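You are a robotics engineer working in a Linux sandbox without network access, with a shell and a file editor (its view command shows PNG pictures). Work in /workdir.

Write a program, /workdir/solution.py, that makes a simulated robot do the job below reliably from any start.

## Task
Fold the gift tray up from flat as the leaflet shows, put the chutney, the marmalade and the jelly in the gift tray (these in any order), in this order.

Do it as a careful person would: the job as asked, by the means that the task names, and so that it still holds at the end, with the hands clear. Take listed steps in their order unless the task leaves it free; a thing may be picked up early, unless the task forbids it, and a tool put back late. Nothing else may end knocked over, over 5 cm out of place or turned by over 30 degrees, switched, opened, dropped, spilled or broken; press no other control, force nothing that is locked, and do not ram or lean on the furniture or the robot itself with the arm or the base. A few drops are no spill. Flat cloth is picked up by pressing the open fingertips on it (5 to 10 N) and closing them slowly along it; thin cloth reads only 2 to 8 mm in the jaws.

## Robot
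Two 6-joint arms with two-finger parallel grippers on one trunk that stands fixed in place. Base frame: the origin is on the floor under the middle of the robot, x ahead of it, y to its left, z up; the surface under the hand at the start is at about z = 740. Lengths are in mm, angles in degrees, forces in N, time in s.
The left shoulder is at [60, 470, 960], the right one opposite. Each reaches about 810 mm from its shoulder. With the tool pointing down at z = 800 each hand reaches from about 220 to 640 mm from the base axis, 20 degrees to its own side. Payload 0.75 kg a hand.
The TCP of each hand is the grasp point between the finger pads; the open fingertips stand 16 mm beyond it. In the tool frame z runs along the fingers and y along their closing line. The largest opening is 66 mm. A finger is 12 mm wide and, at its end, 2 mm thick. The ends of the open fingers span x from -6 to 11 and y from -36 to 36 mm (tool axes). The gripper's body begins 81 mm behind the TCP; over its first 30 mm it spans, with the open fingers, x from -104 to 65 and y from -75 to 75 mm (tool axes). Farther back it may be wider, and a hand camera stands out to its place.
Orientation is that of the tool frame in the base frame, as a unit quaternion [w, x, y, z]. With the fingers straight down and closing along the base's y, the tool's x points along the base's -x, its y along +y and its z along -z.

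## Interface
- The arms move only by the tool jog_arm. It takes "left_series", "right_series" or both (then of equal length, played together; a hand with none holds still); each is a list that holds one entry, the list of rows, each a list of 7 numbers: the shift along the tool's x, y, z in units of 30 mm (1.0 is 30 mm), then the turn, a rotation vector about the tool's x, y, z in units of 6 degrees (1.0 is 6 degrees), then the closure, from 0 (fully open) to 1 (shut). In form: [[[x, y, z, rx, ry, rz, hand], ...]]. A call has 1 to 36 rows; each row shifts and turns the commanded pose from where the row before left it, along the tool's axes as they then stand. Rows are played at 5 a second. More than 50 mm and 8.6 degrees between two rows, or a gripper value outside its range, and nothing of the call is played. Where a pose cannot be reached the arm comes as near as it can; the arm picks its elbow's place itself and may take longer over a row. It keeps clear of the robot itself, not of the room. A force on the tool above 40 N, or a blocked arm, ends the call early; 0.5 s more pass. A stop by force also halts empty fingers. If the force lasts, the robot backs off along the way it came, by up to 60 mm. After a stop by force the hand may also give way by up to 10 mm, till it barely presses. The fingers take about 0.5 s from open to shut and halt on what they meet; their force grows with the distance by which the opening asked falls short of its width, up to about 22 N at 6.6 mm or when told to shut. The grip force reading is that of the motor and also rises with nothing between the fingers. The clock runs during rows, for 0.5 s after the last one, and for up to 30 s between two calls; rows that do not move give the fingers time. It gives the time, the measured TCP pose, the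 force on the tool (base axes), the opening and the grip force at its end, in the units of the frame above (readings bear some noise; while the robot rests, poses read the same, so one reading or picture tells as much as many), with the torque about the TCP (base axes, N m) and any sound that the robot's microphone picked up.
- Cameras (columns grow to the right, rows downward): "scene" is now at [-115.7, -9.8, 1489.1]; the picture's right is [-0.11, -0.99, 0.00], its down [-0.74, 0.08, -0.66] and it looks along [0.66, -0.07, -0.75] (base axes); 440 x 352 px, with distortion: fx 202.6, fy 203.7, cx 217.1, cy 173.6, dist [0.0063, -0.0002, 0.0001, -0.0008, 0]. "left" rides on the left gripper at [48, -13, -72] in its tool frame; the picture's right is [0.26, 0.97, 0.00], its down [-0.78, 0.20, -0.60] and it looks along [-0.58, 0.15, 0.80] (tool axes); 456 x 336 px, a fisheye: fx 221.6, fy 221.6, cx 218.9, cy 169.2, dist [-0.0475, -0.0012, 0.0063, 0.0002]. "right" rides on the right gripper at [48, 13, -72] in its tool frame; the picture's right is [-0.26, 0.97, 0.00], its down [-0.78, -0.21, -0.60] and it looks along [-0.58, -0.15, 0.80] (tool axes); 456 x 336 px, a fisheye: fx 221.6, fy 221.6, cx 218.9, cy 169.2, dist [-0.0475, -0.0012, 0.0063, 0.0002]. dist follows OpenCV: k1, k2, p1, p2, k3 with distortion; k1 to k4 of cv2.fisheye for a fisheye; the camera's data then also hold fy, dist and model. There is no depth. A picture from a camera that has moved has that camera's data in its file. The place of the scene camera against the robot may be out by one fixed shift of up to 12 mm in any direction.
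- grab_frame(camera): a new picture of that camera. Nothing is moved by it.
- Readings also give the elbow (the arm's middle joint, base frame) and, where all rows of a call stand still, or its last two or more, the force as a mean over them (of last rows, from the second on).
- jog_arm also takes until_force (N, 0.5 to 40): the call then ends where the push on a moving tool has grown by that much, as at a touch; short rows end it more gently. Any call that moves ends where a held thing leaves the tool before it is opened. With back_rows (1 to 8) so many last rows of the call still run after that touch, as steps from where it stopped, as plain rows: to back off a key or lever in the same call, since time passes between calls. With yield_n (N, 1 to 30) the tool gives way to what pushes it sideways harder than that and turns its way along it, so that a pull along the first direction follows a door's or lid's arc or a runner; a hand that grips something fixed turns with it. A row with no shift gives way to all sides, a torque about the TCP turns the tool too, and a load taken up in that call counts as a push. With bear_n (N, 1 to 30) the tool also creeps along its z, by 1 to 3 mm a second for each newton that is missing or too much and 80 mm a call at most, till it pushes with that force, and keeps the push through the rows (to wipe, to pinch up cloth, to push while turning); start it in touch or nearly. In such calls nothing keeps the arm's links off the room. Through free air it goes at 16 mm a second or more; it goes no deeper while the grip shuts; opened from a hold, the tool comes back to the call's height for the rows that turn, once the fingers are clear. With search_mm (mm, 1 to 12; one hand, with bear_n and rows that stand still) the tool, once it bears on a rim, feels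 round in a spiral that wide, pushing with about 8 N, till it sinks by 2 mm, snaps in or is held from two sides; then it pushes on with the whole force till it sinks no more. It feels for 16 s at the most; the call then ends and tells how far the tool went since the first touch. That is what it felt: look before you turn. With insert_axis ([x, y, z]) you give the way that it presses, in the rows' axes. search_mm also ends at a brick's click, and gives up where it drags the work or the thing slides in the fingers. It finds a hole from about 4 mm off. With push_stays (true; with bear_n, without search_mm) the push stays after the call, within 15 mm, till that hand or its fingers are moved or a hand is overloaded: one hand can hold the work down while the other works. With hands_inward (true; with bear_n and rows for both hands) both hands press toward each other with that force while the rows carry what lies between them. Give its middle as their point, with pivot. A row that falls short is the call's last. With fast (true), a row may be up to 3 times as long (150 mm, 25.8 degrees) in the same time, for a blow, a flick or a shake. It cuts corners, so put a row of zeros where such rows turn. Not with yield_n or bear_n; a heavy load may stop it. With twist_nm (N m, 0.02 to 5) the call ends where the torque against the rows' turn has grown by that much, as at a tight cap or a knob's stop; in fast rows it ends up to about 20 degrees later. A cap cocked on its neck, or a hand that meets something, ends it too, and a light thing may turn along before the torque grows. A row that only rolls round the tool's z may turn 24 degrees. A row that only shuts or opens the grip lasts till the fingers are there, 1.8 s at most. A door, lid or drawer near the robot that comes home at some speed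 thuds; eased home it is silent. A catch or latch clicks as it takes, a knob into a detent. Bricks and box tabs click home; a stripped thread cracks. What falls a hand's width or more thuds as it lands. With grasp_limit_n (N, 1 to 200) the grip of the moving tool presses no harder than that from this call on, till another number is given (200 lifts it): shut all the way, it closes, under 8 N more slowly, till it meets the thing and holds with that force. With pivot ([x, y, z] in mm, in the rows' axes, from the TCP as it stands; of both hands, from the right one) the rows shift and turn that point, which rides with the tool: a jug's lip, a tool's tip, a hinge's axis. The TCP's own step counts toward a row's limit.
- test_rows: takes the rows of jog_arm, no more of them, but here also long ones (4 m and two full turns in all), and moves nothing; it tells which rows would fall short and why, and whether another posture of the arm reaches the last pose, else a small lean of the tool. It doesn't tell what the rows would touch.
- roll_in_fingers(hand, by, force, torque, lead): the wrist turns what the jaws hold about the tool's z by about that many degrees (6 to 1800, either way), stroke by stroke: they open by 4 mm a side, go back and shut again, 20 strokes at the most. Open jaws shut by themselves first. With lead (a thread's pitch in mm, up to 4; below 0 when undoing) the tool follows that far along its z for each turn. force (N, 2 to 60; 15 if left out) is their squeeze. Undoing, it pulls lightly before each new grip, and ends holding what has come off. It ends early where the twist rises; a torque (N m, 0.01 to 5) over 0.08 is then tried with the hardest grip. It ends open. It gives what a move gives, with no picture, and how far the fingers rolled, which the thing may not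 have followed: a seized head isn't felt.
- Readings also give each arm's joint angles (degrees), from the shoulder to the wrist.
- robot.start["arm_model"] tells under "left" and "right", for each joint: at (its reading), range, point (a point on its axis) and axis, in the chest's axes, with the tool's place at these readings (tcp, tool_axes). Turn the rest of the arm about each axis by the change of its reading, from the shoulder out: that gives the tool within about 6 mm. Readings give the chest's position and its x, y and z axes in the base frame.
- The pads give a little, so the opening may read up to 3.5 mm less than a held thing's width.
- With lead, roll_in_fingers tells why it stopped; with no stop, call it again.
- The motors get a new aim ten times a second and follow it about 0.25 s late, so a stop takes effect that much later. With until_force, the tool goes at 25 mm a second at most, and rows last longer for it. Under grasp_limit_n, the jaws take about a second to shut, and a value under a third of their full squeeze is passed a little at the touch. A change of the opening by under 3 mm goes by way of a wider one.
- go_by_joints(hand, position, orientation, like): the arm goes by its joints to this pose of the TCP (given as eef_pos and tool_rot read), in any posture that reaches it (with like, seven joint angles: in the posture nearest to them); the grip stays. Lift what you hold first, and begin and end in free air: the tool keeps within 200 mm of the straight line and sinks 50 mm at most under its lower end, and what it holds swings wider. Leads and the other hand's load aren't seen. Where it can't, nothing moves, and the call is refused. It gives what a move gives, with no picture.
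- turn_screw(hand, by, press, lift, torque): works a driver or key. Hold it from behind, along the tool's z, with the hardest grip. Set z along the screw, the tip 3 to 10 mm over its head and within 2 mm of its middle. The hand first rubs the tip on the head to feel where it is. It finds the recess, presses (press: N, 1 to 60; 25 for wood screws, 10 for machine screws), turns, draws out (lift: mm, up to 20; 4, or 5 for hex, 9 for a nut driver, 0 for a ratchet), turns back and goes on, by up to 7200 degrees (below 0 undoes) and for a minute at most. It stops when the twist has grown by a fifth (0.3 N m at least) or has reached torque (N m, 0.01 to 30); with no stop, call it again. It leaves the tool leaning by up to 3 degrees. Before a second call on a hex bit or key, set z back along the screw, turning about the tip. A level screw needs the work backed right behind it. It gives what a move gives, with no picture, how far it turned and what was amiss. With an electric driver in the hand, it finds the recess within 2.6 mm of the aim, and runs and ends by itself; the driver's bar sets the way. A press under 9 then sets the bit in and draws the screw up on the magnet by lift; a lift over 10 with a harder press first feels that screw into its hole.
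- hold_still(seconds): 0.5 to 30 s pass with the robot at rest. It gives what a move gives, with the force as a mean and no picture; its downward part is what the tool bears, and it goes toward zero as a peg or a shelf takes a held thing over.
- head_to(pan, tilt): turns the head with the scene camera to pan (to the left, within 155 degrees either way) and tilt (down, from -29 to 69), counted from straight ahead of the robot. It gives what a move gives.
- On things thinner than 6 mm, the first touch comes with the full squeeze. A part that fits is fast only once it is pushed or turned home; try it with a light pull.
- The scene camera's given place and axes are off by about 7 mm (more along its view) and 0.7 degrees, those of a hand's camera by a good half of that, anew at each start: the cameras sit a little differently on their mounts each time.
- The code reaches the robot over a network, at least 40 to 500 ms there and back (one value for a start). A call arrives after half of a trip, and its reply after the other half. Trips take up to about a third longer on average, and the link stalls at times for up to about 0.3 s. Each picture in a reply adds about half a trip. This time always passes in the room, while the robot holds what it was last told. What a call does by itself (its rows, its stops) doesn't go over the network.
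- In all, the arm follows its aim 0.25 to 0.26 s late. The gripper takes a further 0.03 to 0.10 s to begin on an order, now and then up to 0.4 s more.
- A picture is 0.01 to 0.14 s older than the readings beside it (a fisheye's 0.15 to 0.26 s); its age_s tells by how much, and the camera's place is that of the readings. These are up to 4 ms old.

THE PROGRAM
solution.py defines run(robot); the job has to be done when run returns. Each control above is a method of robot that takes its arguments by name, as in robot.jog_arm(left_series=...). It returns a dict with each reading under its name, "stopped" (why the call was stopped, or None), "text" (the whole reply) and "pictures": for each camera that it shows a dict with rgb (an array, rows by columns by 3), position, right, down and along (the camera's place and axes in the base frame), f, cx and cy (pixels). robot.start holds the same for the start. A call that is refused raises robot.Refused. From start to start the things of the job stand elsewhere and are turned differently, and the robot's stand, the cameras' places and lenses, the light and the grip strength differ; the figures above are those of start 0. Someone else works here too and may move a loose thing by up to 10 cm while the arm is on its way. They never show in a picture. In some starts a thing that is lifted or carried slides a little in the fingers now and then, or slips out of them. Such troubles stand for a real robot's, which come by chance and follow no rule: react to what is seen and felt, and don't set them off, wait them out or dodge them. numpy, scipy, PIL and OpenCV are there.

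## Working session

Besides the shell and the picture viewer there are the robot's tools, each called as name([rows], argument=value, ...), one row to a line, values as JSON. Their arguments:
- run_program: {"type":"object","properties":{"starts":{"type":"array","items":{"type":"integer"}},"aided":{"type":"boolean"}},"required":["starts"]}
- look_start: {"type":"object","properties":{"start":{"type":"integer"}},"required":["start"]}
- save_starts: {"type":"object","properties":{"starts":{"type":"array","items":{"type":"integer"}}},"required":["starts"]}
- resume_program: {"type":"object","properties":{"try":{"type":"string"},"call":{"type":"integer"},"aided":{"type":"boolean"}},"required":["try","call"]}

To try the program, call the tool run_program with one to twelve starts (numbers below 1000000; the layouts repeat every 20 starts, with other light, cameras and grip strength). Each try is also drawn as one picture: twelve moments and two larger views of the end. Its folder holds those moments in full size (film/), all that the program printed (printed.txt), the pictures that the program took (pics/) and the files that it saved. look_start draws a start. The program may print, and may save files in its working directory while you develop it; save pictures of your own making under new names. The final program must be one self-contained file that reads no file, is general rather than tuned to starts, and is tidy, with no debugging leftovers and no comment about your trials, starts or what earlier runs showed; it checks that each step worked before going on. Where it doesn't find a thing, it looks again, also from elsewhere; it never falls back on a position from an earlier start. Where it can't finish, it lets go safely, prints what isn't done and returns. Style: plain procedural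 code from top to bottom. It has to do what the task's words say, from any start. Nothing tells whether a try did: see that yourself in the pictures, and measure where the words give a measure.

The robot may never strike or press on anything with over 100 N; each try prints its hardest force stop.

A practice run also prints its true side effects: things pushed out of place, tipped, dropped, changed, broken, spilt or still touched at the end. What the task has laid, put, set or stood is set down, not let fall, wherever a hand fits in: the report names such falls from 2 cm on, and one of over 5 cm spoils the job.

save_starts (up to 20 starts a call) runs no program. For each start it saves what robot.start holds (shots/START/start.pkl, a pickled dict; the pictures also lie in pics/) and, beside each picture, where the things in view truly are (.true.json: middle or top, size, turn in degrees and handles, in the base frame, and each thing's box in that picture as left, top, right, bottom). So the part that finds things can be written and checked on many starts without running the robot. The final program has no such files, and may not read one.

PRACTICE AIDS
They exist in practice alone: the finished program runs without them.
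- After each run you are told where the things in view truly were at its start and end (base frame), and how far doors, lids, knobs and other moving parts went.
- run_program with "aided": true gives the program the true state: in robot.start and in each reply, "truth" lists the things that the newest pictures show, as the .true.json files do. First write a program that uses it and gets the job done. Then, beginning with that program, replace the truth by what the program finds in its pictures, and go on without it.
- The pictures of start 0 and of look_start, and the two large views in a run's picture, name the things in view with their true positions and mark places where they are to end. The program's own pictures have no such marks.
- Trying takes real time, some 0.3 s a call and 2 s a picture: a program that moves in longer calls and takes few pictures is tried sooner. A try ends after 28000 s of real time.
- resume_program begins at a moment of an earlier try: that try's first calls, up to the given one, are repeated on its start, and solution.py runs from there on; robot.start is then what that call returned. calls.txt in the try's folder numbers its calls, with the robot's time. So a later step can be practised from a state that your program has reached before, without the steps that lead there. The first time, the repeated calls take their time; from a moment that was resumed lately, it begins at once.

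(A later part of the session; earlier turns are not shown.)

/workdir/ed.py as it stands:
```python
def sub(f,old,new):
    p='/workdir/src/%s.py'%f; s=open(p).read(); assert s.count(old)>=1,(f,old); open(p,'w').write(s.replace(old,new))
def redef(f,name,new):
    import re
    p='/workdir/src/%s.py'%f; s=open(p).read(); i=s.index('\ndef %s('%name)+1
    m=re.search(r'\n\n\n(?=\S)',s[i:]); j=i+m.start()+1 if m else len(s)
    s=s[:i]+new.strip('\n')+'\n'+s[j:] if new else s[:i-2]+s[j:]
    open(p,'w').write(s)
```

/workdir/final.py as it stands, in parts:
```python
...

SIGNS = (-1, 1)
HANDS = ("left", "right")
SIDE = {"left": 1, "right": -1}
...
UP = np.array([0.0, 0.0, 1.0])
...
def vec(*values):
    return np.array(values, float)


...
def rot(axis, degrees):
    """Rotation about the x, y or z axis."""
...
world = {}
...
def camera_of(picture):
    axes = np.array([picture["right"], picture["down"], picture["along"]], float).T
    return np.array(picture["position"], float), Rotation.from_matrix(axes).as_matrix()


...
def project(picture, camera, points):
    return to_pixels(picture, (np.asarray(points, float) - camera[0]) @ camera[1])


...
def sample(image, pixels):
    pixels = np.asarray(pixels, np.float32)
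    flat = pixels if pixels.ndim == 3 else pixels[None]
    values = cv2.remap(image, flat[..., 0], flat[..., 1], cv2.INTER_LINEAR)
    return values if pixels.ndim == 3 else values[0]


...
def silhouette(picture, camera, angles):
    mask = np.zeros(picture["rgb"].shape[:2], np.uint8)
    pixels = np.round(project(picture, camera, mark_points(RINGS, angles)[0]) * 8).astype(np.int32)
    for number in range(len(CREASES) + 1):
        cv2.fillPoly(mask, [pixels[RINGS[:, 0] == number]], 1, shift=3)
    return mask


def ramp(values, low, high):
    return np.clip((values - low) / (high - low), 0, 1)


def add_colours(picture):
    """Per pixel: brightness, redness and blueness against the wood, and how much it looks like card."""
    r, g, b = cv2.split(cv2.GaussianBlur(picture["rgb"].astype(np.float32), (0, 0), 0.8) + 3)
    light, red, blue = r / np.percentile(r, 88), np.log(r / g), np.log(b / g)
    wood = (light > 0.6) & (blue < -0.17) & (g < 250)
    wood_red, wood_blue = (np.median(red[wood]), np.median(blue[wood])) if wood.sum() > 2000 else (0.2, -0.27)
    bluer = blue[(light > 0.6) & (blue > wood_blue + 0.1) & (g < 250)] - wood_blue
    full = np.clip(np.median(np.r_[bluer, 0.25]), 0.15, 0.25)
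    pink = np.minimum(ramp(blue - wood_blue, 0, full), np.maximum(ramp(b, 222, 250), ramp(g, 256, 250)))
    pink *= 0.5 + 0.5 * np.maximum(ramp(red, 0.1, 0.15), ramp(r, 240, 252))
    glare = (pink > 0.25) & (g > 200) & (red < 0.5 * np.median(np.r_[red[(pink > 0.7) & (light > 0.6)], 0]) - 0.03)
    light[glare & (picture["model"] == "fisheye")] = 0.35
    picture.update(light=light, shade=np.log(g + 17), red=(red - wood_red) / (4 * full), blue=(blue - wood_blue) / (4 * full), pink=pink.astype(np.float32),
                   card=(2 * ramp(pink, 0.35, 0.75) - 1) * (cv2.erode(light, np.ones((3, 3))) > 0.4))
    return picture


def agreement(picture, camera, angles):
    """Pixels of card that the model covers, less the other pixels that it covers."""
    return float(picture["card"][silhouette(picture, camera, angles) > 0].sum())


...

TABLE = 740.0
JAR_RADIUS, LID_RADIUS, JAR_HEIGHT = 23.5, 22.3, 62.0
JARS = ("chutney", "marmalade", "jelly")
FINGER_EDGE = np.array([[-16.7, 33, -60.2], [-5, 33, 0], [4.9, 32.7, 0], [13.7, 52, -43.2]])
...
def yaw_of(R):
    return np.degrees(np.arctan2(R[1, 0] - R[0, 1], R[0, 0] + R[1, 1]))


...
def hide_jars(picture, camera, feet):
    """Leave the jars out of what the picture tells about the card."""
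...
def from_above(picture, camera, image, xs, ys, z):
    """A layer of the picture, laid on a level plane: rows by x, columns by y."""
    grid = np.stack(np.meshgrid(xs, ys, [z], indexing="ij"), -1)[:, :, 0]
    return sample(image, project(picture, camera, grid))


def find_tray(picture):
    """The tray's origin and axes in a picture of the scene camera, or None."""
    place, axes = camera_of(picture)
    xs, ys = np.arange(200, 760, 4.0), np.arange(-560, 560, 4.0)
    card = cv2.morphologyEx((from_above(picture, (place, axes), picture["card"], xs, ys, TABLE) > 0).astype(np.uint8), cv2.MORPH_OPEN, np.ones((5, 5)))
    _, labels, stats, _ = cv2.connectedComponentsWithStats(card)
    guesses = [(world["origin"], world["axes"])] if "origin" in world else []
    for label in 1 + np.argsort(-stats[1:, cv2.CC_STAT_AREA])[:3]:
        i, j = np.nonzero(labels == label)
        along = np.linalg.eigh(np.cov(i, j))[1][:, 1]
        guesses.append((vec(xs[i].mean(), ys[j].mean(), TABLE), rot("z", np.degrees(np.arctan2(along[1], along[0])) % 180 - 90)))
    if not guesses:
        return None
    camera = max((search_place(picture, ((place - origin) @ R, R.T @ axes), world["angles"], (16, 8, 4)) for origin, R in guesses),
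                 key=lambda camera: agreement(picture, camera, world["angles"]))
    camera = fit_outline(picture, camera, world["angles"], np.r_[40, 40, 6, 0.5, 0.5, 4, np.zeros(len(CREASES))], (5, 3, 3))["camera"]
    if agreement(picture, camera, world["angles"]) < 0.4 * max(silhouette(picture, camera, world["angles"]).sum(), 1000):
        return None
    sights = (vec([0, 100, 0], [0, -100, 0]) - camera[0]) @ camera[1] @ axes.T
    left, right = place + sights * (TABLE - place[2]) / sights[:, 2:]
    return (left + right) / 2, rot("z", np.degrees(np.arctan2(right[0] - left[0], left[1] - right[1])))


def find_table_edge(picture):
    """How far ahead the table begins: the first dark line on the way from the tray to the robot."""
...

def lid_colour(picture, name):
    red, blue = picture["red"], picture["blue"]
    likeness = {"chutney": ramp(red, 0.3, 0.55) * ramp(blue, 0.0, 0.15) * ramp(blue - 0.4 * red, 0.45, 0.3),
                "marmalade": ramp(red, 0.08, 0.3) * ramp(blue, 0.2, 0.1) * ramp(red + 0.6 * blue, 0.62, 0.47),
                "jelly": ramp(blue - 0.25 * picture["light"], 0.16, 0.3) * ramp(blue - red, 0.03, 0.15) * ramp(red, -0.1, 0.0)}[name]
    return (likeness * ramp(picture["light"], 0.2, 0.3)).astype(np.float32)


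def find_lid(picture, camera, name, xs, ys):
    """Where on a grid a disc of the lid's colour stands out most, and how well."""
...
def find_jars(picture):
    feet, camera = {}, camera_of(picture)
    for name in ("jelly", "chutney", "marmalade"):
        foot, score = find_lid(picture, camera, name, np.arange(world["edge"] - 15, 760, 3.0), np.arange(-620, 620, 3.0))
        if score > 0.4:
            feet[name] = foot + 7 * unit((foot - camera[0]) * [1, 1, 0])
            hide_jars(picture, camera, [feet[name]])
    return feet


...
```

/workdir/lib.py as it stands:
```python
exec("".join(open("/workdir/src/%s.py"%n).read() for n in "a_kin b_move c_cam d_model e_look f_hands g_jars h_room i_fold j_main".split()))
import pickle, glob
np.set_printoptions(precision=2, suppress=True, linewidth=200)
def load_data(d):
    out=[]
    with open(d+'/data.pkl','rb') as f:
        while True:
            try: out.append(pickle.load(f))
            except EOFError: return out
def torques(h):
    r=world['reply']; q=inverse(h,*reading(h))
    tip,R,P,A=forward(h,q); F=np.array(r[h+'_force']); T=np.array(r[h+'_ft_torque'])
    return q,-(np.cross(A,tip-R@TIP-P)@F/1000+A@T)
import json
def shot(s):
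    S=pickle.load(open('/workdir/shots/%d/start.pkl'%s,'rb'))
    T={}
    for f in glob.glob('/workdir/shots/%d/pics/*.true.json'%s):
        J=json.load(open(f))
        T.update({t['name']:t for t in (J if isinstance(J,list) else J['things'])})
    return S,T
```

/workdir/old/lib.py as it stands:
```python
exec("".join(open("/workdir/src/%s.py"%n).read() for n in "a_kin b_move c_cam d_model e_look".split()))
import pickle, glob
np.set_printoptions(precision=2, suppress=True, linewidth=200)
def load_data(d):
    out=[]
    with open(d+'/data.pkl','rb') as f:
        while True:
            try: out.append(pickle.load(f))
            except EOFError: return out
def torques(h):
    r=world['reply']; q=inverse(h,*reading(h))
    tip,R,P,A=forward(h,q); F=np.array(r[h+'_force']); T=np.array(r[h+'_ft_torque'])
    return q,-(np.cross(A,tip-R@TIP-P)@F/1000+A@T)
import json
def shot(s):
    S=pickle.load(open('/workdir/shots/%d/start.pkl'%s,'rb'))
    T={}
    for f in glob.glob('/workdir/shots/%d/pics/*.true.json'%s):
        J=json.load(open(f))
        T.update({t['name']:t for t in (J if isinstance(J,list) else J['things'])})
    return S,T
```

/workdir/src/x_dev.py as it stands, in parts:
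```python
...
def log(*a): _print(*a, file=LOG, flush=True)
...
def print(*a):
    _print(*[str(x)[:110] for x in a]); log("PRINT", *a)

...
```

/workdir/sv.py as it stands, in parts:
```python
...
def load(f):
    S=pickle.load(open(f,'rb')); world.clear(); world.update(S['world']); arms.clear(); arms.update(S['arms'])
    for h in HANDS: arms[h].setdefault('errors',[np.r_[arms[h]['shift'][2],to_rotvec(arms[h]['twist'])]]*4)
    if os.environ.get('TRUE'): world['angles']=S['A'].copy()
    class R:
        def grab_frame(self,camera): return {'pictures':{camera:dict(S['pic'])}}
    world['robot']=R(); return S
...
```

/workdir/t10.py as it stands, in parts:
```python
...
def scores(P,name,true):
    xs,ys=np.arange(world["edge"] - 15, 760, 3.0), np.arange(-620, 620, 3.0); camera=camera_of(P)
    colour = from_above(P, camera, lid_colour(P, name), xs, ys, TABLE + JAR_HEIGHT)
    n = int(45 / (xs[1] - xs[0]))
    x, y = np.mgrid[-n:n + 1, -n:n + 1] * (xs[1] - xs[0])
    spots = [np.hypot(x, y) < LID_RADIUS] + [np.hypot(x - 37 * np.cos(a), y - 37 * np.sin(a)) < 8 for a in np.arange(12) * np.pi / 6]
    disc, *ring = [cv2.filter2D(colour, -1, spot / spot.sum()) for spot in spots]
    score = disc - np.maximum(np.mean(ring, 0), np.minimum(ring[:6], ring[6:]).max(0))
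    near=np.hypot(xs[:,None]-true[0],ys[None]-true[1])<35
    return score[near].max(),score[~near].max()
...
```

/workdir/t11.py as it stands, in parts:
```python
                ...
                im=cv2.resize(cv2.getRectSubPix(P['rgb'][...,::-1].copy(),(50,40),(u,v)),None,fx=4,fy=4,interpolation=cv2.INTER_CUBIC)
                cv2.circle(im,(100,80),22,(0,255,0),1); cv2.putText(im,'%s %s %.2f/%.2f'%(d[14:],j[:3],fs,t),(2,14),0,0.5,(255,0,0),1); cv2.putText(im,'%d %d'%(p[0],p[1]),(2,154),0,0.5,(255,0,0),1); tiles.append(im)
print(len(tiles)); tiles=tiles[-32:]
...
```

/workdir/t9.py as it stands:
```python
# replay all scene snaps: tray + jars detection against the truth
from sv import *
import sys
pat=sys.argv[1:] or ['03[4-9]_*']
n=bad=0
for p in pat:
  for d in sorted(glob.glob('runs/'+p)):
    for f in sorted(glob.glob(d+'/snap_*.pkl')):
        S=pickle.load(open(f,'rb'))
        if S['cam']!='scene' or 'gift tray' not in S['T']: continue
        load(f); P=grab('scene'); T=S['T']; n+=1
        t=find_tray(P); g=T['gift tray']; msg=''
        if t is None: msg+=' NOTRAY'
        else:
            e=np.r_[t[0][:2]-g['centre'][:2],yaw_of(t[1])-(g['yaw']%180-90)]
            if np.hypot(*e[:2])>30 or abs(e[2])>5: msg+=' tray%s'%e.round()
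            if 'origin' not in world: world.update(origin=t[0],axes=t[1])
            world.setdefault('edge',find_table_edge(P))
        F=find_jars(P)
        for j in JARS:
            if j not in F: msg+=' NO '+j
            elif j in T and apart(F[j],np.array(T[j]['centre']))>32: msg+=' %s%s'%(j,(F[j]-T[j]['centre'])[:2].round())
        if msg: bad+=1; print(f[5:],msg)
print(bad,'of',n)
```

```bash
cd /workdir && cat > e.py <<'E'
from ed import *
redef('e_look','lid_colour','''
def lid_colour(picture, name):
    red, blue = picture["red"], picture["blue"]
    depth, steps, hue = {"chutney": (red, (0.3, 0.55, 0.85), ramp(blue, 0.0, 0.15) * ramp(blue - 0.4 * red, 0.45, 0.3)),
                         "marmalade": (red, (0.08, 0.3, 0.48), ramp(blue, 0.2, 0.1) * ramp(red + 0.6 * blue, 0.62, 0.47)),
                         "jelly": (blue - 0.25 * picture["light"], (0.16, 0.3, 0.5), ramp(blue - red, 0.03, 0.15) * ramp(red, -0.1, 0.0))}[name]
    return (np.interp(depth, steps, (0, 0.6, 1)) * hue * ramp(picture["light"], 0.2, 0.3)).astype(np.float32)
''')
sub('e_look','''    if agreement(picture, camera, world["angles"]) < 0.4 * max(silhouette(picture, camera, world["angles"]).sum(), 1000):
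        return None
''','''    mask = silhouette(picture, camera, world["angles"])
    core, ring = cv2.erode(mask, np.ones((3, 3))) > 0, cv2.dilate(mask, np.ones((11, 11))) > mask
    if core.sum() < 700 or np.mean(picture["card"][core] > 0) - np.mean(picture["card"][ring] > 0) < 0.5:
        return None
''')
sub('e_look','if score > 0.4:','if score > 0.33:')
E
python3 e.py; python3 t10.py; python3 t9.py; cat t2.py; python3 t2.py
```

```text
034_start7 2 min true [0.85 0.87 0.73] max false [0.35 0.68 0.64]
035_start7 5 min true [0.85 0.85 0.72] max false [0.37 0.7  0.65]
036_start11 1 min true [0.86 0.93 0.8 ] max false [0.32 0.12 0.68]
036_start7 1 min true [0.87 0.85 0.73] max false [0.31 0.69 0.64]
037_start1 41 min true [0.43 0.5  0.66] max false [0.2  0.36 0.64]
037_start14 21 min true [0.66 0.62 0.71] max false [0.39 0.51 0.58]
037_start16 5 min true [0.87 0.83 0.73] max false [0.13 0.32 0.55]
037_start2 5 min true [0.9  0.92 0.77] max false [0.37 0.11 0.59]
037_start4 19 min true [0.61 0.72 0.77] max false [0.74 0.47 0.79]
037_start8 21 min true [0.71 0.62 0.71] max false [0.25 0.51 0.58]
0 of 129
from lib import *
import time
for s in range(20):
    S,T=shot(s); g=T['gift tray']; world.clear(); world['angles']=np.zeros(12); world['reply']=S
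    t=time.time(); P=add_colours(S['pictures']['scene']); r=find_tray(P)
    world['origin'],world['axes']=r
    e=r[0][:2]-g['centre'][:2]
    line='%2d tray %s %.1f edge %d'%(s,e.round(),yaw_of(r[1])-(g['yaw']%180-90),find_table_edge(P))
    xs,ys=np.arange(find_table_edge(P)-15,740,3.),np.arange(-620,620,3.)
    for n in JARS:
        f,sc=find_lid(P,camera_of(P),n,xs,ys)
        Q=dict(P); Q['light']=P['light'].copy(); Q['card']=P['card'].copy(); hide_jars(Q,camera_of(P),[f])
        f2,s2=find_lid(Q,camera_of(P),n,xs,ys); line+=' | %s %.2f (%.2f %s)'%((f[:2]-T[n]['centre'][:2]-e).round(),sc,s2,f2[:2] if s2>.15 else '')
    for h in ():
        arms[h]={}; calibrate_camera(h,add_colours(S['pictures'][h])); line+=' %s'%arms[h]['camera'][0].round().astype(int)
    print(line)
 0 tray [-0.  9.] 1.1 edge 278 | [-8. -9.] 0.93 (0.02 ) | [-5.  3.] 0.84 (0.19 [314.8 277. ]) | [-2.  9.] 0.87 (0.20 [518.8  10. ])
 1 tray [9. 1.] -0.2 edge 285 | [-1. -1.] 0.66 (0.15 [ 738.17 -149.  ]) | [-10.   0.] 0.58 (0.27 [504.17   7.  ]) | [-11.  -1.] 0.36 (0.00 )
 2 tray [ 4. -2.] -1.5 edge 230 | [ 1. -3.] 0.90 (0.04 ) | [-8. -3.] 0.77 (0.14 ) | [-14.   5.] 0.92 (0.09 )
 3 tray [-6. 10.] 0.1 edge 226 | [-1. -8.] 0.78 (0.08 ) | [-4.  5.] 0.77 (0.18 [658.63  64.  ]) | [-16.  16.] 0.29 (0.00 )
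 4 tray [ 2. 21.] 0.4 edge 281 | [-6. -6.] 0.89 (0.02 ) | [-7.  3.] 0.87 (0.14 ) | [-8.  6.] 0.84 (0.08 )
 5 tray [15.  9.] 0.5 edge 290 | [-8. -3.] 0.89 (0.12 ) | [-9. -2.] 0.81 (0.23 [533.08 379.  ]) | [-9.  1.] 0.87 (0.18 [560.08 -77.  ])
 6 tray [ -2. -13.] -0.2 edge 228 | [-3. -8.] 0.69 (0.25 [ 372.43 -383.  ]) | [-43.  16.] 0.50 (0.37 [738.43 -17.  ]) | [-3.  5.] 0.49 (0.00 )
 7 tray [ -2. -15.] 0.9 edge 228 | [-10.  -5.] 0.88 (0.04 ) | [-12.   7.] 0.76 (0.15 [408.52 226.  ]) | [-7. 10.] 0.83 (0.10 )
 8 tray [-4. -2.] 0.5 edge 222 | [-10.  -1.] 0.74 (0.12 ) | [-7.  2.] 0.71 (0.23 [537.9  37. ]) | [-5. -0.] 0.59 (0.00 )
 9 tray [-15.  -7.] 0.2 edge 217 | [-6. -5.] 0.91 (0.05 ) | [-5.  8.] 0.78 (0.17 [ 553.15 -620.  ]) | [-7.  8.] 0.82 (0.21 [433.15 -47.  ])
10 tray [-8. -7.] -0.5 edge 225 | [ -6. -12.] 0.91 (0.03 ) | [-11.   1.] 0.70 (0.16 [348.44 307.  ]) | [-7.  8.] 0.89 (0.16 [ 267.44 -158.  ])
11 tray [3. 9.] -0.5 edge 227 | [-6. -2.] 0.96 (0.10 ) | [-8.  4.] 0.79 (0.20 [ 332.58 -614.  ]) | [-9.  6.] 0.82 (0.05 )
12 tray [5. 9.] -0.0 edge 234 | [-10.  -9.] 0.89 (0.09 ) | [-10.   4.] 0.82 (0.40 [ 630.62 -299.  ]) | [-1.  1.] 0.92 (0.09 )
13 tray [4. 9.] 0.4 edge 280 | [-9. -5.] 0.73 (0.04 ) | [-13.   5.] 0.73 (0.14 ) | [-10.   2.] 0.83 (0.18 [508.36 151.  ])
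14 tray [ 2. -6.] -0.1 edge 229 | [-6. -0.] 0.80 (0.03 ) | [-7.  6.] 0.80 (0.18 [394.46  64.  ]) | [-7.  4.] 0.87 (0.08 )
15 tray [4. 6.] 0.0 edge 232 | [-7. -2.] 0.88 (0.05 ) | [-3.  2.] 0.80 (0.12 ) | [-6.  7.] 0.72 (0.01 )
16 tray [ 8. 10.] -0.5 edge 336 | [-3.  2.] 0.84 (0.17 [ 495.68 -317.  ]) | [-10.   4.] 0.73 (0.25 [ 639.68 -350.  ]) | [-7.  2.] 0.87 (0.17 [738.68 103.  ])
17 tray [-13.   0.] 0.4 edge 210 | [-2. -4.] 0.88 (0.37 [ 447.57 -395.  ]) | [-9. 15.] 0.78 (0.32 [ 459.57 -518.  ]) | [-5.  8.] 0.74 (0.09 )
18 tray [13. -0.] 0.4 edge 234 | [-7. -8.] 0.90 (0.13 ) | [-7.  6.] 0.77 (0.18 [348.38 253.  ]) | [-6.  6.] 0.79 (0.17 [648.38 184.  ])
19 tray [2. 8.] -0.3 edge 279 | [-5. -2.] 0.84 (0.05 ) | [-9.  3.] 0.82 (0.18 [537.52 322.  ]) | [-10.   3.] 0.83 (0.06 )
```

```bash
cd /workdir && ls shots | tr '\n' ' '; df -h . | tail -1
```

```text
0 1 10 11 12 13 14 15 16 17 18 19 2 3 4 5 6 7 8 9 /dev/vda        252G  2.5G   79G   4% /
```

save_starts(starts=[100,101,102,103,104,105,106,107,108,109,110,111,112,113,114,115,116,117,118,119])

```text
shots/100: start.pkl, pics/000_scene.true.json, pics/000_right.true.json, pics/000_left.true.json
shots/101: start.pkl, pics/000_scene.true.json, pics/000_right.true.json, pics/000_left.true.json
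shots/102: start.pkl, pics/000_scene.true.json, pics/000_right.true.json, pics/000_left.true.json
shots/103: start.pkl, pics/000_scene.true.json, pics/000_right.true.json, pics/000_left.true.json
shots/104: start.pkl, pics/000_scene.true.json, pics/000_right.true.json, pics/000_left.true.json
shots/105: start.pkl, pics/000_scene.true.json, pics/000_right.true.json, pics/000_left.true.json
shots/106: start.pkl, pics/000_scene.true.json, pics/000_right.true.json, pics/000_left.true.json
shots/107: start.pkl, pics/000_scene.true.json, pics/000_right.true.json, pics/000_left.true.json
shots/108: start.pkl, pics/000_scene.true.json, pics/000_right.true.json, pics/000_left.true.json
shots/109: start.pkl, pics/000_scene.true.json, pics/000_right.true.json, pics/000_left.true.json
shots/110: start.pkl, pics/000_scene.true.json, pics/000_right.true.json, pics/000_left.true.json
shots/111: start.pkl, pics/000_scene.true.json, pics/000_right.true.json, pics/000_left.true.json
shots/112: start.pkl, pics/000_scene.true.json, pics/000_right.true.json, pics/000_left.true.json
shots/113: start.pkl, pics/000_scene.true.json, pics/000_right.true.json, pics/000_left.true.json
shots/114: start.pkl, pics/000_scene.true.json, pics/000_right.true.json, pics/000_left.true.json
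shots/115: start.pkl, pics/000_scene.true.json, pics/000_right.true.json, pics/000_left.true.json
shots/116: start.pkl, pics/000_scene.true.json, pics/000_right.true.json, pics/000_left.true.json
shots/117: start.pkl, pics/000_scene.true.json, pics/000_right.true.json, pics/000_left.true.json
shots/118: start.pkl, pics/000_scene.true.json, pics/000_right.true.json, pics/000_left.true.json
shots/119: start.pkl, pics/000_scene.true.json, pics/000_right.true.json, pics/000_left.true.json
```

save_starts(starts=[120,121,122,123,124,125,126,127,128,129,130,131,132,133,134,135,136,137,138,139])

```text
shots/120: start.pkl, pics/000_scene.true.json, pics/000_right.true.json, pics/000_left.true.json
shots/121: start.pkl, pics/000_scene.true.json, pics/000_right.true.json, pics/000_left.true.json
shots/122: start.pkl, pics/000_scene.true.json, pics/000_right.true.json, pics/000_left.true.json
shots/123: start.pkl, pics/000_scene.true.json, pics/000_right.true.json, pics/000_left.true.json
shots/124: start.pkl, pics/000_scene.true.json, pics/000_right.true.json, pics/000_left.true.json
shots/125: start.pkl, pics/000_scene.true.json, pics/000_right.true.json, pics/000_left.true.json
shots/126: start.pkl, pics/000_scene.true.json, pics/000_right.true.json, pics/000_left.true.json
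shots/127: start.pkl, pics/000_scene.true.json, pics/000_right.true.json, pics/000_left.true.json
shots/128: start.pkl, pics/000_scene.true.json, pics/000_right.true.json, pics/000_left.true.json
shots/129: start.pkl, pics/000_scene.true.json, pics/000_right.true.json, pics/000_left.true.json
shots/130: start.pkl, pics/000_scene.true.json, pics/000_right.true.json, pics/000_left.true.json
shots/131: start.pkl, pics/000_scene.true.json, pics/000_right.true.json, pics/000_left.true.json
shots/132: start.pkl, pics/000_scene.true.json, pics/000_right.true.json, pics/000_left.true.json
shots/133: start.pkl, pics/000_scene.true.json, pics/000_right.true.json, pics/000_left.true.json
shots/134: start.pkl, pics/000_scene.true.json, pics/000_right.true.json, pics/000_left.true.json
shots/135: start.pkl, pics/000_scene.true.json, pics/000_right.true.json, pics/000_left.true.json
shots/136: start.pkl, pics/000_scene.true.json, pics/000_right.true.json, pics/000_left.true.json
shots/137: start.pkl, pics/000_scene.true.json, pics/000_right.true.json, pics/000_left.true.json
shots/138: start.pkl, pics/000_scene.true.json, pics/000_right.true.json, pics/000_left.true.json
shots/139: start.pkl, pics/000_scene.true.json, pics/000_right.true.json, pics/000_left.true.json
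```

```bash
cd /workdir && cat > t2.py <<'E'
from lib import *
import os
tiles=[]
for s in sorted(map(int,os.listdir('shots'))):
    S,T=shot(s); g=T['gift tray']; world.clear(); world['angles']=np.zeros(12); world['reply']=S; world['jars']={}
    P=add_colours(S['pictures']['scene']); r=find_tray(P)
    if r is None: print(s,'NO TRAY'); continue
    world['origin'],world['axes']=r
    e=r[0][:2]-g['centre'][:2]; world['edge']=find_table_edge(P); ey=yaw_of(r[1])-(g['yaw']%180-90)
    line='%2d tray %s %.1f edge %d'%(s,e.round(),ey,world['edge']); bad=abs(ey)>3 or np.hypot(*e)>25
    bad|=abs(max(world['edge'],230)-(280 if s%20 in (0,1,4,5,13,19) else 335 if s%20==16 else 230))>18
    xs,ys=np.arange(world['edge']-15,760,3.),np.arange(-620,620,3.)
    for n in ("jelly", "chutney", "marmalade"):
        f,sc=find_lid(P,camera_of(P),n,xs,ys); hide_jars(P,camera_of(P),[f+vec(7,0,0)])
        f2,s2=find_lid(P,camera_of(P),n,xs,ys)
        if n not in T: line+=' | hidden'; continue
        d=f[:2]-T[n]['centre'][:2]-e; line+=' | %s %.2f (%.2f)'%(d.round(),sc,s2)
        if sc<0.55 or s2>sc-0.25 or np.hypot(*d)>25:
            bad=True; u,v=project(P,camera_of(P),vec(*T[n]['centre'][:2],800))
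            im=cv2.resize(cv2.getRectSubPix(P['rgb'][...,::-1].copy(),(50,40),(u,v)),None,fx=4,fy=4,interpolation=cv2.INTER_CUBIC)
            cv2.putText(im,'%s %s %.2f/%.2f'%(s,n[:3],sc,s2),(2,14),0,0.5,(255,0,0),1); tiles.append(im)
    if bad: print(line)
while len(tiles)%8: tiles.append(tiles[0]*0)
cv2.imwrite('v/a.png',np.vstack([np.hstack(tiles[i:i+8]) for i in range(0,len(tiles),8)]))
E
python3 t2.py
```

```text
 1 tray [9. 1.] -0.2 edge 285 | [-11.  -1.] 0.36 (0.00) | [-1. -1.] 0.66 (0.12) | [-10.   0.] 0.58 (0.27)
 3 tray [-6. 10.] 0.1 edge 226 | [-16.  16.] 0.29 (0.00) | [-1. -8.] 0.78 (0.08) | [-4.  5.] 0.77 (0.18)
 6 tray [ -2. -13.] -0.2 edge 228 | [-3.  5.] 0.49 (0.00) | [-3. -8.] 0.69 (0.17) | [-43.  16.] 0.50 (0.26)
109 tray [10. -5.] 1.1 edge 235 | [-19.  18.] 0.67 (0.22) | [-12.  -4.] 0.89 (0.00) | [-2.  9.] 0.80 (0.15)
119 tray [-8.  5.] 0.0 edge 273 | [-6.  9.] 0.60 (0.00) | [  68. -416.] 0.19 (0.18) | [-5. 11.] 0.82 (0.30)
123 tray [ -9. -10.] 0.5 edge 223 | [-25.  21.] 0.39 (0.22) | [-10.  -9.] 0.81 (0.00) | [-7. 10.] 0.77 (0.02)
128 tray [9. 2.] 0.2 edge 234 | [-7.  2.] 0.82 (0.01) | [-6. -5.] 0.88 (0.05) | [-39.  22.] 0.65 (0.46)
129 tray [ 6. -2.] 0.4 edge 235 | [-6.  9.] 0.42 (0.00) | [-5. -7.] 0.80 (0.06) | [-4.  9.] 0.71 (0.14)
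137 tray [ 3. -5.] -0.0 edge 223 | [-6.  1.] 0.46 (0.00) | [-4. -2.] 0.67 (0.23) | [-4.  2.] 0.44 (0.42)
```

View /workdir/v/a.png

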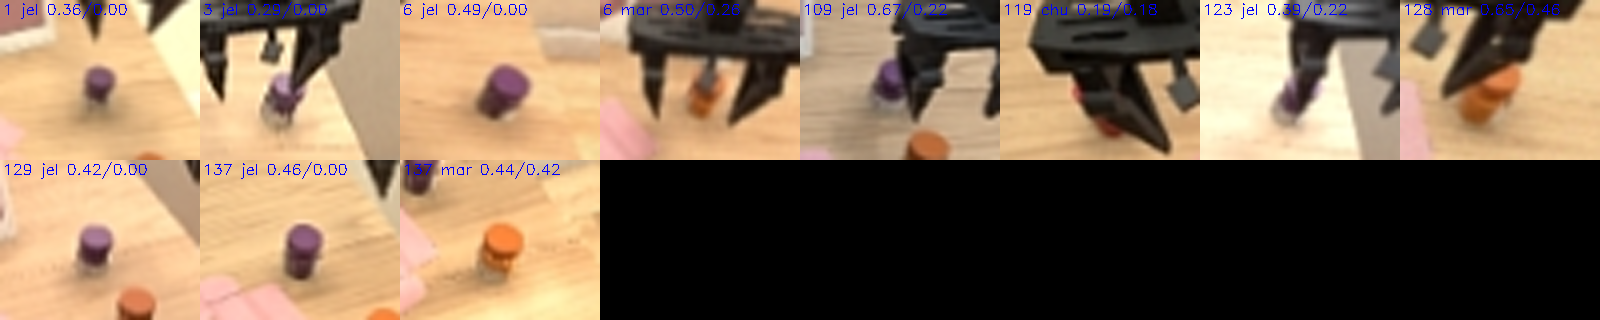

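```bash
cd /workdir && cat > t13.py <<'E'
from sv import *
import os
im=np.full((800,1500,3),255,np.uint8); pts=[]
def feats(P):
    r,g,b=cv2.split(cv2.GaussianBlur(P['rgb'].astype('f4'),(0,0),0.8)+3)
    light,red,blue=r/np.percentile(r,88),np.log(r/g),np.log(b/g)
    wood=(light>0.6)&(blue<-0.17)&(g<250)
    return [(P['red'],P['blue']),(red-np.median(red[wood]),blue-np.median(blue[wood]))]
def add(P,T):
    cam=camera_of(P); F=feats(P); L=P['light'].copy()
    for n,c in zip(JARS,((0,0,255),(0,160,255),(200,0,120))):
        if n not in T: continue
        t=T[n]['centre']; f,sc=find_lid(P,cam,n,t[0]+np.arange(-60,61,3.),t[1]+np.arange(-60,61,3.))
        px=project(P,cam,[f+62*UP+10*rot('z',a)[0] for a in range(0,360,45)])
        if sample(L,px).min()>0.3:
            for k,(a,b) in enumerate(F): pts.append((k,np.median(sample(a.astype('f4'),px)),np.median(sample(b.astype('f4'),px)),c))
        hide_jars(P,cam,[f+vec(7,0,0),f+vec(-8,0,0)])
    xs,ys=np.arange(285,740,8.),np.arange(-420,420,8.)
    ok=cv2.erode(from_above(P,cam,P['light'],xs,ys,802),np.ones((3,3)))>0.3
    for k,(a,b) in enumerate(F):
        a,b=[cv2.blur(from_above(P,cam,x.astype('f4'),xs,ys,802),(3,3))[ok] for x in (a,b)]
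        u,v=np.clip(150+750*k+300*a,0,1499).astype(int),np.clip(450-300*b,0,799).astype(int); im[v,u]=130
for s in sorted(map(int,os.listdir('shots'))):
    S,T=shot(s)
    if all(n in T for n in JARS): add(add_colours(S['pictures']['scene']),T)
for f in sorted(glob.glob('runs/037_*/snap_*.pkl')):
    S=pickle.load(open(f,'rb'))
    if S['cam']=='scene': add(add_colours(S['pic']),S['T'])
for k in (0,1):
    for t in np.arange(-1,1.8,.25):
        if t>-.6: cv2.line(im,(int(150+750*k+300*t),0),(int(150+750*k+300*t),799),(200,230,200),1); cv2.putText(im,'%g'%t,(int(150+750*k+300*t),790),0,.4,(0,0,0))
        cv2.line(im,(0,int(450-300*t)),(1499,int(450-300*t)),(200,230,200),1); cv2.putText(im,'%g'%t,(750*k,int(450-300*t)),0,.4,(0,0,0))
for k,a,b,c in pts: cv2.circle(im,(int(150+750*k+300*a),int(450-300*b)),2,c,-1)
cv2.imwrite('v/a.png',im)
E
python3 t13.py
```

```text
(no output)
```

View /workdir/v/a.png

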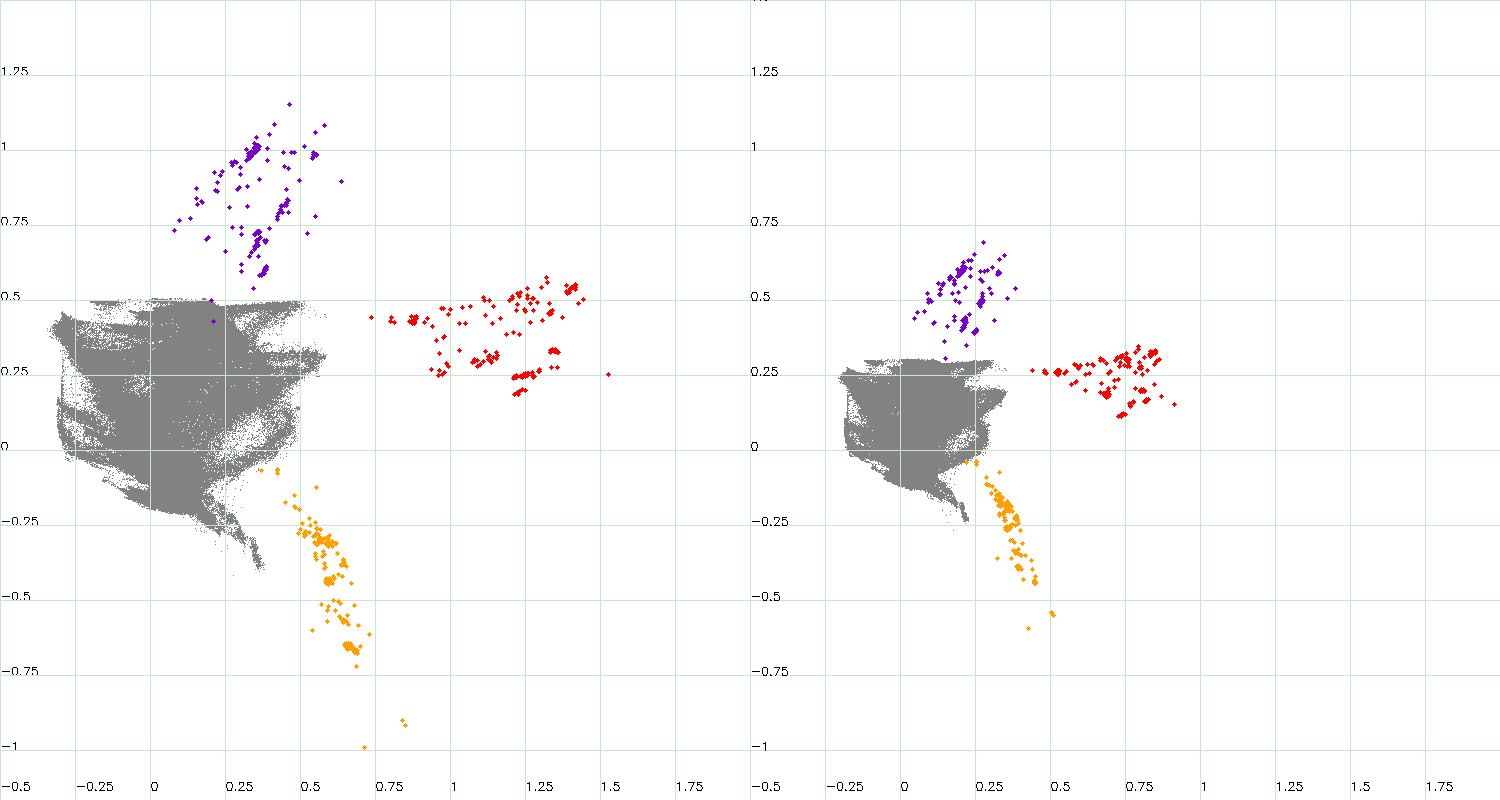

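```bash
cd /workdir && cat > t14.py <<'E'
from sv import *
import os,lib
C=[]
for s in sorted(map(int,os.listdir('shots'))):
    S,T=shot(s)
    if all(n in T for n in JARS) and s not in (3,6,109,119,123,128): C.append((s,add_colours(S['pictures']['scene']),T,280 if s%20 in (0,1,4,5,13,19) else 335 if s%20==16 else 230))
for f in sorted(glob.glob('runs/037_*/snap_*.pkl'))[::2]:
    S=pickle.load(open(f,'rb'))
    if S['cam']=='scene' and 'edge' in S['world']: C.append((f[9:],add_colours(S['pic']),S['T'],S['world']['edge']))
def test(n):
    R=[]
    for s,P,T,edge in C:
        P=dict(P); P['light']=P['light'].copy(); P['card']=P['card'].copy(); cam=camera_of(P)
        for m in ("jelly", "chutney", "marmalade"):
            t=T[m]['centre']; f,sc=find_lid(P,cam,m,t[0]+np.arange(-81,81,3.),t[1]+np.arange(-81,81,3.)); hide_jars(P,cam,[f+vec(7,0,0)])
            if m==n: break
        f2,s2=find_lid(P,cam,n,np.arange(edge-15,760,3.),np.arange(-620,620,3.))
        R.append((round(sc-s2,2),round(sc,2),s,f2[:2].round(),(f-t)[:2].round()))
    R.sort(key=lambda r:r[0]); print(n,'min',min(r[1] for r in R),'maxerr',max(np.hypot(*r[4]) for r in R).round()); [print('   ',*r) for r in R[:3]]
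for n in JARS: test(n)
E
cat > e.py <<'E'
from ed import *
sub('e_look','"marmalade": (red, (0.08, 0.3, 0.48),','"marmalade": (red - 0.3 * blue, (0.1, 0.33, 0.55),')
sub('e_look','if score > 0.33:','if score > 0.27:')
E
python3 t14.py; python3 e.py; python3 t14.py | grep -A3 marm
```

```text
chutney min 0.5 maxerr 26.0
    0.15 0.5 start1/snap_077.pkl [423.  88.] [3. 0.]
    0.16 0.51 start1/snap_089.pkl [423.  91.] [3. 0.]
    0.16 0.5 start1/snap_093.pkl [423.  88.] [3. 0.]
marmalade min 0.44 maxerr 40.0
    0.01 0.44 137 [ 758. -260.] [ 0. -3.]
    0.23 0.66 start1/snap_033.pkl [447. 145.] [-3.  3.]
    0.31 0.58 1 [505.   7.] [-3.  3.]
jelly min 0.36 maxerr 30.0
    0.36 0.36 1 [ 265. -620.] [0. 3.]
    0.37 0.68 start4/snap_083.pkl [351. -68.] [ 6. 15.]
    0.42 0.42 129 [ 215. -620.] [0. 6.]
marmalade min 0.34 maxerr 38.0
    0.01 0.34 137 [ 293. -368.] [ 0. -3.]
    0.25 0.61 start1/snap_033.pkl [447. 151.] [0. 0.]
    0.27 0.53 1 [508.   7.] [0. 3.]
```

```bash
cd /workdir && cat > e.py <<'E'
from lib import *
ims=[]
for s in (137,1):
    S,T=shot(s); P=add_colours(S['pictures']['scene'])
    m=np.dstack([lid_colour(P,n) for n in ('jelly','marmalade','chutney')])*255
    ims.append(np.hstack([cv2.resize(x[90:290,60:400],None,fx=2,fy=2) for x in (P['rgb'][...,::-1],m.astype('u1'))]))
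cv2.imwrite('v/a.png',np.vstack(ims))
E
python3 e.py
```

```text
(no output)
```

View /workdir/v/a.png

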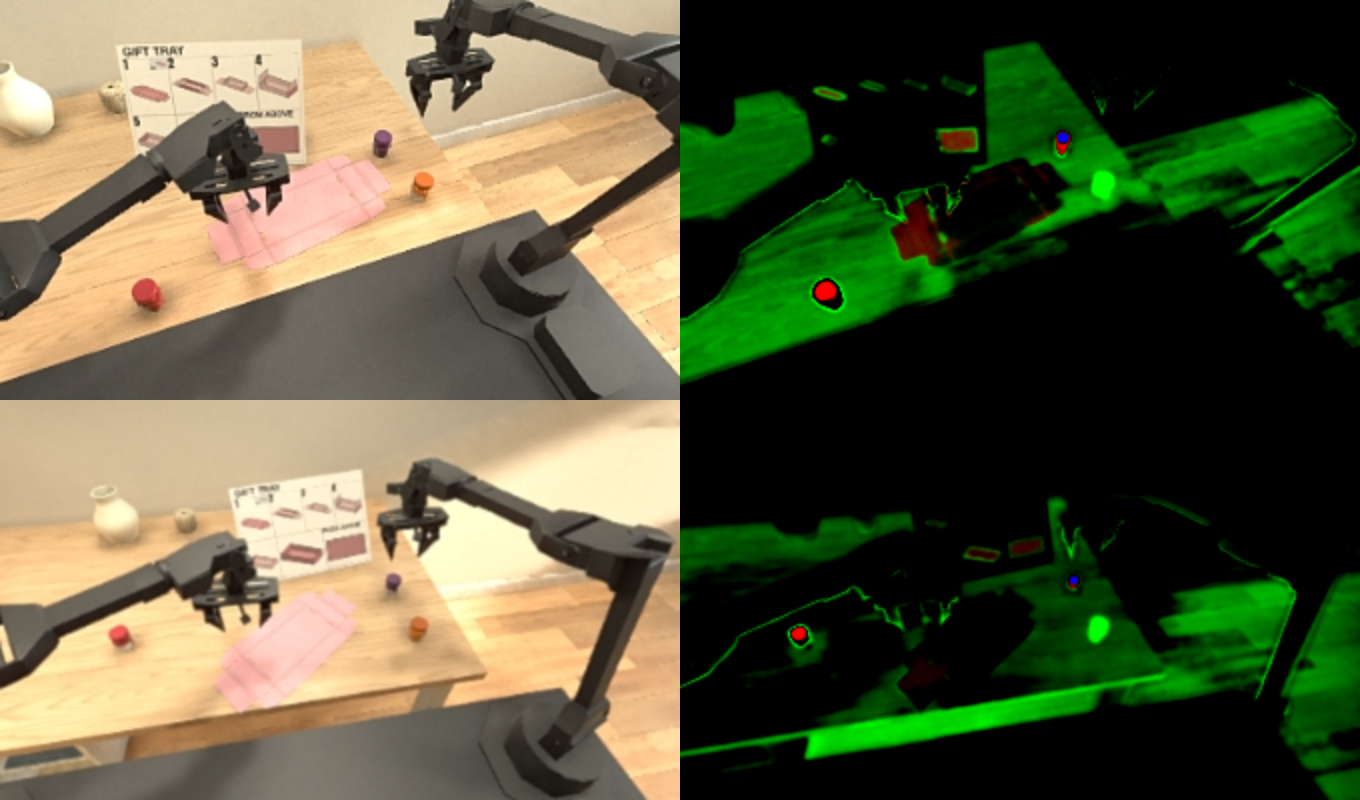

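```bash
cd /workdir && cat > e.py <<'E'
from ed import *
sub('d_model','''    wood = (light > 0.6) & (blue < -0.17) & (g < 250)
''','''    plain = (light > 0.6) & (g < 250)
    if picture["model"] != "fisheye":
        corners = project(picture, camera_of(picture), [(320, -400, TABLE), (680, -400, TABLE), (680, 400, TABLE), (320, 400, TABLE)])
        plain &= cv2.fillConvexPoly(np.zeros_like(r), corners.astype(np.int32), 1) > 0
    wood = plain & (blue < -0.17)
''')
sub('d_model','bluer = blue[(light > 0.6) & (blue > wood_blue + 0.1) & (g < 250)] - wood_blue','bluer = blue[plain & (blue > wood_blue + 0.1)] - wood_blue')
sub('e_look','TABLE = 740.0\n','')
sub('a_kin','SIGNS = (-1, 1)\n','TABLE = 740.0\nSIGNS = (-1, 1)\n')
E
python3 e.py; python3 t14.py; python3 t9.py; python3 t2.py
```

```text
chutney min 0.32 maxerr 26.0
    0.32 0.32 13 [532.  19.] [-6.  6.]
    0.32 0.43 start14/snap_093.pkl [413.   1.] [-24.  -3.]
    0.35 0.35 133 [559.  19.] [9. 0.]
marmalade min 0.43 maxerr 46.0
    0.28 0.57 start4/snap_083.pkl [ 453. -617.] [-15.  21.]
    0.31 0.49 start1/snap_081.pkl [432. -71.] [-24.   6.]
    0.31 0.62 start8/snap_071.pkl [418.  13.] [-33.  -3.]
jelly min 0.31 maxerr 30.0
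    0.31 0.31 14 [ 521. -563.] [-6.  0.]
    0.33 0.33 124 [ 265. -620.] [-12.  12.]
    0.34 0.34 129 [ 215. -620.] [-6.  9.]
034_start7/snap_042.pkl  marmalade[-32.  -2.]
034_start7/snap_046.pkl  marmalade[-32.  -2.]
035_start7/snap_042.pkl  marmalade[-32.  -2.]
035_start7/snap_045.pkl  marmalade[-32.  -2.]
035_start7/snap_053.pkl  marmalade[-32.  -2.]
035_start7/snap_060.pkl  marmalade[-32.  -2.]
037_start8/snap_001.pkl  marmalade[-37.  15.]
037_start8/snap_008.pkl  marmalade[-35.  15.]
037_start8/snap_013.pkl  marmalade[-35.  15.]
037_start8/snap_018.pkl  marmalade[-35.  15.]
037_start8/snap_023.pkl  marmalade[-35.  15.]
037_start8/snap_028.pkl  marmalade[-35.  15.]
037_start8/snap_032.pkl  marmalade[-35.  15.]
037_start8/snap_036.pkl  marmalade[-38.  15.]
037_start8/snap_040.pkl  marmalade[-35.  15.]
037_start8/snap_043.pkl  marmalade[-35.  15.]
037_start8/snap_047.pkl  marmalade[-35.  15.]
037_start8/snap_050.pkl  marmalade[-35.  15.]
037_start8/snap_053.pkl  marmalade[-35.  15.]
037_start8/snap_057.pkl  marmalade[-35.  15.]
037_start8/snap_061.pkl  marmalade[-35.  15.]
037_start8/snap_064.pkl  marmalade[-35.  15.]
22 of 129
 1 tray [10. -1.] -0.3 edge 288 | [-15.   4.] 0.37 (0.00) | [-2.  1.] 0.66 (0.00) | [-17.   8.] 0.68 (0.08)
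 3 tray [-6. 10.] 0.1 edge 227 | [-22.  13.] 0.24 (0.00) | [-4. -8.] 0.66 (0.00) | [-16.  11.] 0.66 (0.01)
 6 tray [ -0. -14.] -0.2 edge 227 | [-8.  9.] 0.65 (0.00) | [-5. -7.] 0.71 (0.00) | [-42.  14.] 0.55 (0.06)
 8 tray [-4. -2.] 0.5 edge 223 | [-8. -0.] 0.48 (0.00) | [-13.  -4.] 0.56 (0.00) | [-37.  20.] 0.59 (0.21)
10 tray [-8. -8.] -0.3 edge 225 | [-7.  9.] 0.77 (0.00) | [ -6. -11.] 0.74 (0.00) | [-47.  17.] 0.62 (0.27)
13 tray [4. 8.] 0.4 edge 280 | [-13.   3.] 0.49 (0.00) | [-9. -4.] 0.32 (0.00) | [-28.  15.] 0.59 (0.05)
14 tray [ 2. -5.] -0.1 edge 229 | [-10.   3.] 0.31 (0.00) | [-9. -1.] 0.37 (0.00) | [-13.   8.] 0.62 (0.03)
15 tray [4. 6.] 0.2 edge 232 | [-6. 10.] 0.42 (0.00) | [-10.  -5.] 0.68 (0.00) | [-6.  5.] 0.64 (0.01)
17 tray [-14.   1.] 0.3 edge 210 | [-8.  7.] 0.51 (0.01) | [-2. -5.] 0.80 (0.04) | [-9. 14.] 0.77 (0.26)
19 tray [1. 8.] -0.1 edge 279 | [-10.   3.] 0.55 (0.00) | [-8. -2.] 0.54 (0.01) | [-9.  6.] 0.73 (0.02)
104 tray [-4. 10.] 0.1 edge 276 | [-14.   8.] 0.47 (0.00) | [-6. -7.] 0.65 (0.01) | [-10.   5.] 0.67 (0.02)
105 tray [4. 5.] 0.6 edge 281 | [-7.  2.] 0.56 (0.00) | [-21.  -5.] 0.43 (0.00) | [-22.  -4.] 0.39 (0.07)
106 tray [20.  9.] 0.5 edge 247 | [-8.  7.] 0.81 (0.46) | [-14.  -9.] 0.86 (0.00) | [-39.  12.] 0.61 (0.03)
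107 tray [12.  5.] -0.5 edge 243 | [-13.  11.] 0.54 (0.00) | [-10.  -8.] 0.56 (0.00) | [-39.  11.] 0.59 (0.07)
108 tray [-7. 14.] -0.8 edge 226 | [-5.  5.] 0.58 (0.05) | [  2. -11.] 0.78 (0.02) | [-22.  13.] 0.64 (0.19)
109 tray [10. -4.] 1.0 edge 235 | [-13.  17.] 0.53 (0.00) | [-12.  -5.] 0.74 (0.00) | [-5.  8.] 0.72 (0.09)
110 tray [-9.  5.] -0.4 edge 222 | [-6.  5.] 0.61 (0.00) | [-8. -9.] 0.62 (0.00) | [-40.  13.] 0.59 (0.10)
111 tray [-5. 13.] -0.3 edge 224 | [-11.   8.] 0.50 (0.00) | [-5. -3.] 0.61 (0.00) | [-13.   9.] 0.58 (0.05)
113 tray [5. 9.] 0.9 edge 285 | [-6.  5.] 0.52 (0.00) | [-8. -5.] 0.50 (0.01) | [-9.  5.] 0.67 (0.07)
116 tray [ 1. 20.] -1.3 edge 332 | [-14.   5.] 0.71 (0.00) | [-1. -2.] 0.73 (0.00) | [-50.  12.] 0.59 (0.32)
119 tray [-8.  6.] 0.0 edge 274 | [-12.   8.] 0.68 (0.00) | [-16.   9.] 0.01 (0.00) | [-8. 13.] 0.82 (0.11)
121 tray [ 9. 12.] 0.9 edge 287 | [-12.  12.] 0.35 (0.00) | [-17.  -9.] 0.45 (0.00) | [-11.  13.] 0.60 (0.04)
123 tray [-9. -9.] 0.3 edge 223 | [-19.  17.] 0.01 (0.00) | [-10. -10.] 0.60 (0.00) | [-7.  9.] 0.68 (0.13)
124 tray [-6.  4.] 1.6 edge 273 | [-5. 11.] 0.33 (0.00) | [ -9. -10.] 0.61 (0.00) | [-13.   8.] 0.70 (0.14)
125 tray [5. 6.] 0.1 edge 282 | [-7. -2.] 0.65 (0.00) | [-6.  0.] 0.61 (0.01) | [-22.  -2.] 0.48 (0.03)
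126 tray [ 9. -3.] 0.5 edge 237 | [-5.  4.] 0.56 (0.00) | [-11.  -6.] 0.77 (0.00) | [-36.  12.] 0.59 (0.21)
128 tray [9. 2.] 0.1 edge 234 | [-7.  2.] 0.56 (0.00) | [-9. -5.] 0.75 (0.00) | [-42.  19.] 0.63 (0.29)
129 tray [ 6. -3.] 0.4 edge 236 | [-12.  10.] 0.34 (0.00) | [-8. -6.] 0.64 (0.00) | [-19.  16.] 0.62 (0.05)
130 tray [-7. -4.] -0.8 edge 224 | [-9.  8.] 0.61 (0.00) | [-5. -3.] 0.61 (0.00) | [-46.  16.] 0.64 (0.24)
131 tray [-5. -4.] 0.0 edge 219 | [-9. -2.] 0.56 (0.00) | [-9. -1.] 0.51 (0.00) | [-29.  11.] 0.58 (0.08)
132 tray [ 6. -2.] -0.9 edge 234 | [-9.  3.] 0.55 (0.00) | [-3. -4.] 0.55 (0.00) | [-24.   6.] 0.60 (0.02)
133 tray [17.  2.] -0.1 edge 292 | [-13.   3.] 0.50 (0.00) | [-9. -1.] 0.35 (0.00) | [-28.  12.] 0.61 (0.03)
134 tray [-6. 11.] -1.0 edge 223 | [-8.  2.] 0.36 (0.00) | [-4. -5.] 0.40 (0.00) | [-11.   7.] 0.70 (0.04)
136 tray [-4.  4.] 0.5 edge 324 | [-7.  9.] 0.65 (0.00) | [-15. -13.] 0.65 (0.00) | [-46.  16.] 0.59 (0.19)
139 tray [-9.  1.] 0.1 edge 271 | [-11.   4.] 0.47 (0.00) | [-9. -4.] 0.51 (0.00) | [-16.   9.] 0.68 (0.01)
```

```bash
cd /workdir && sed -i "s|cv2.imwrite('v/a.png',im)|cv2.imwrite('v/a.png',cv2.resize(np.hstack([im[200:700,0:520],im[200:700,750:1270]]),None,fx=1.3,fy=1.3))|" t13.py && python3 t13.py
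```

```text
(no output)
```

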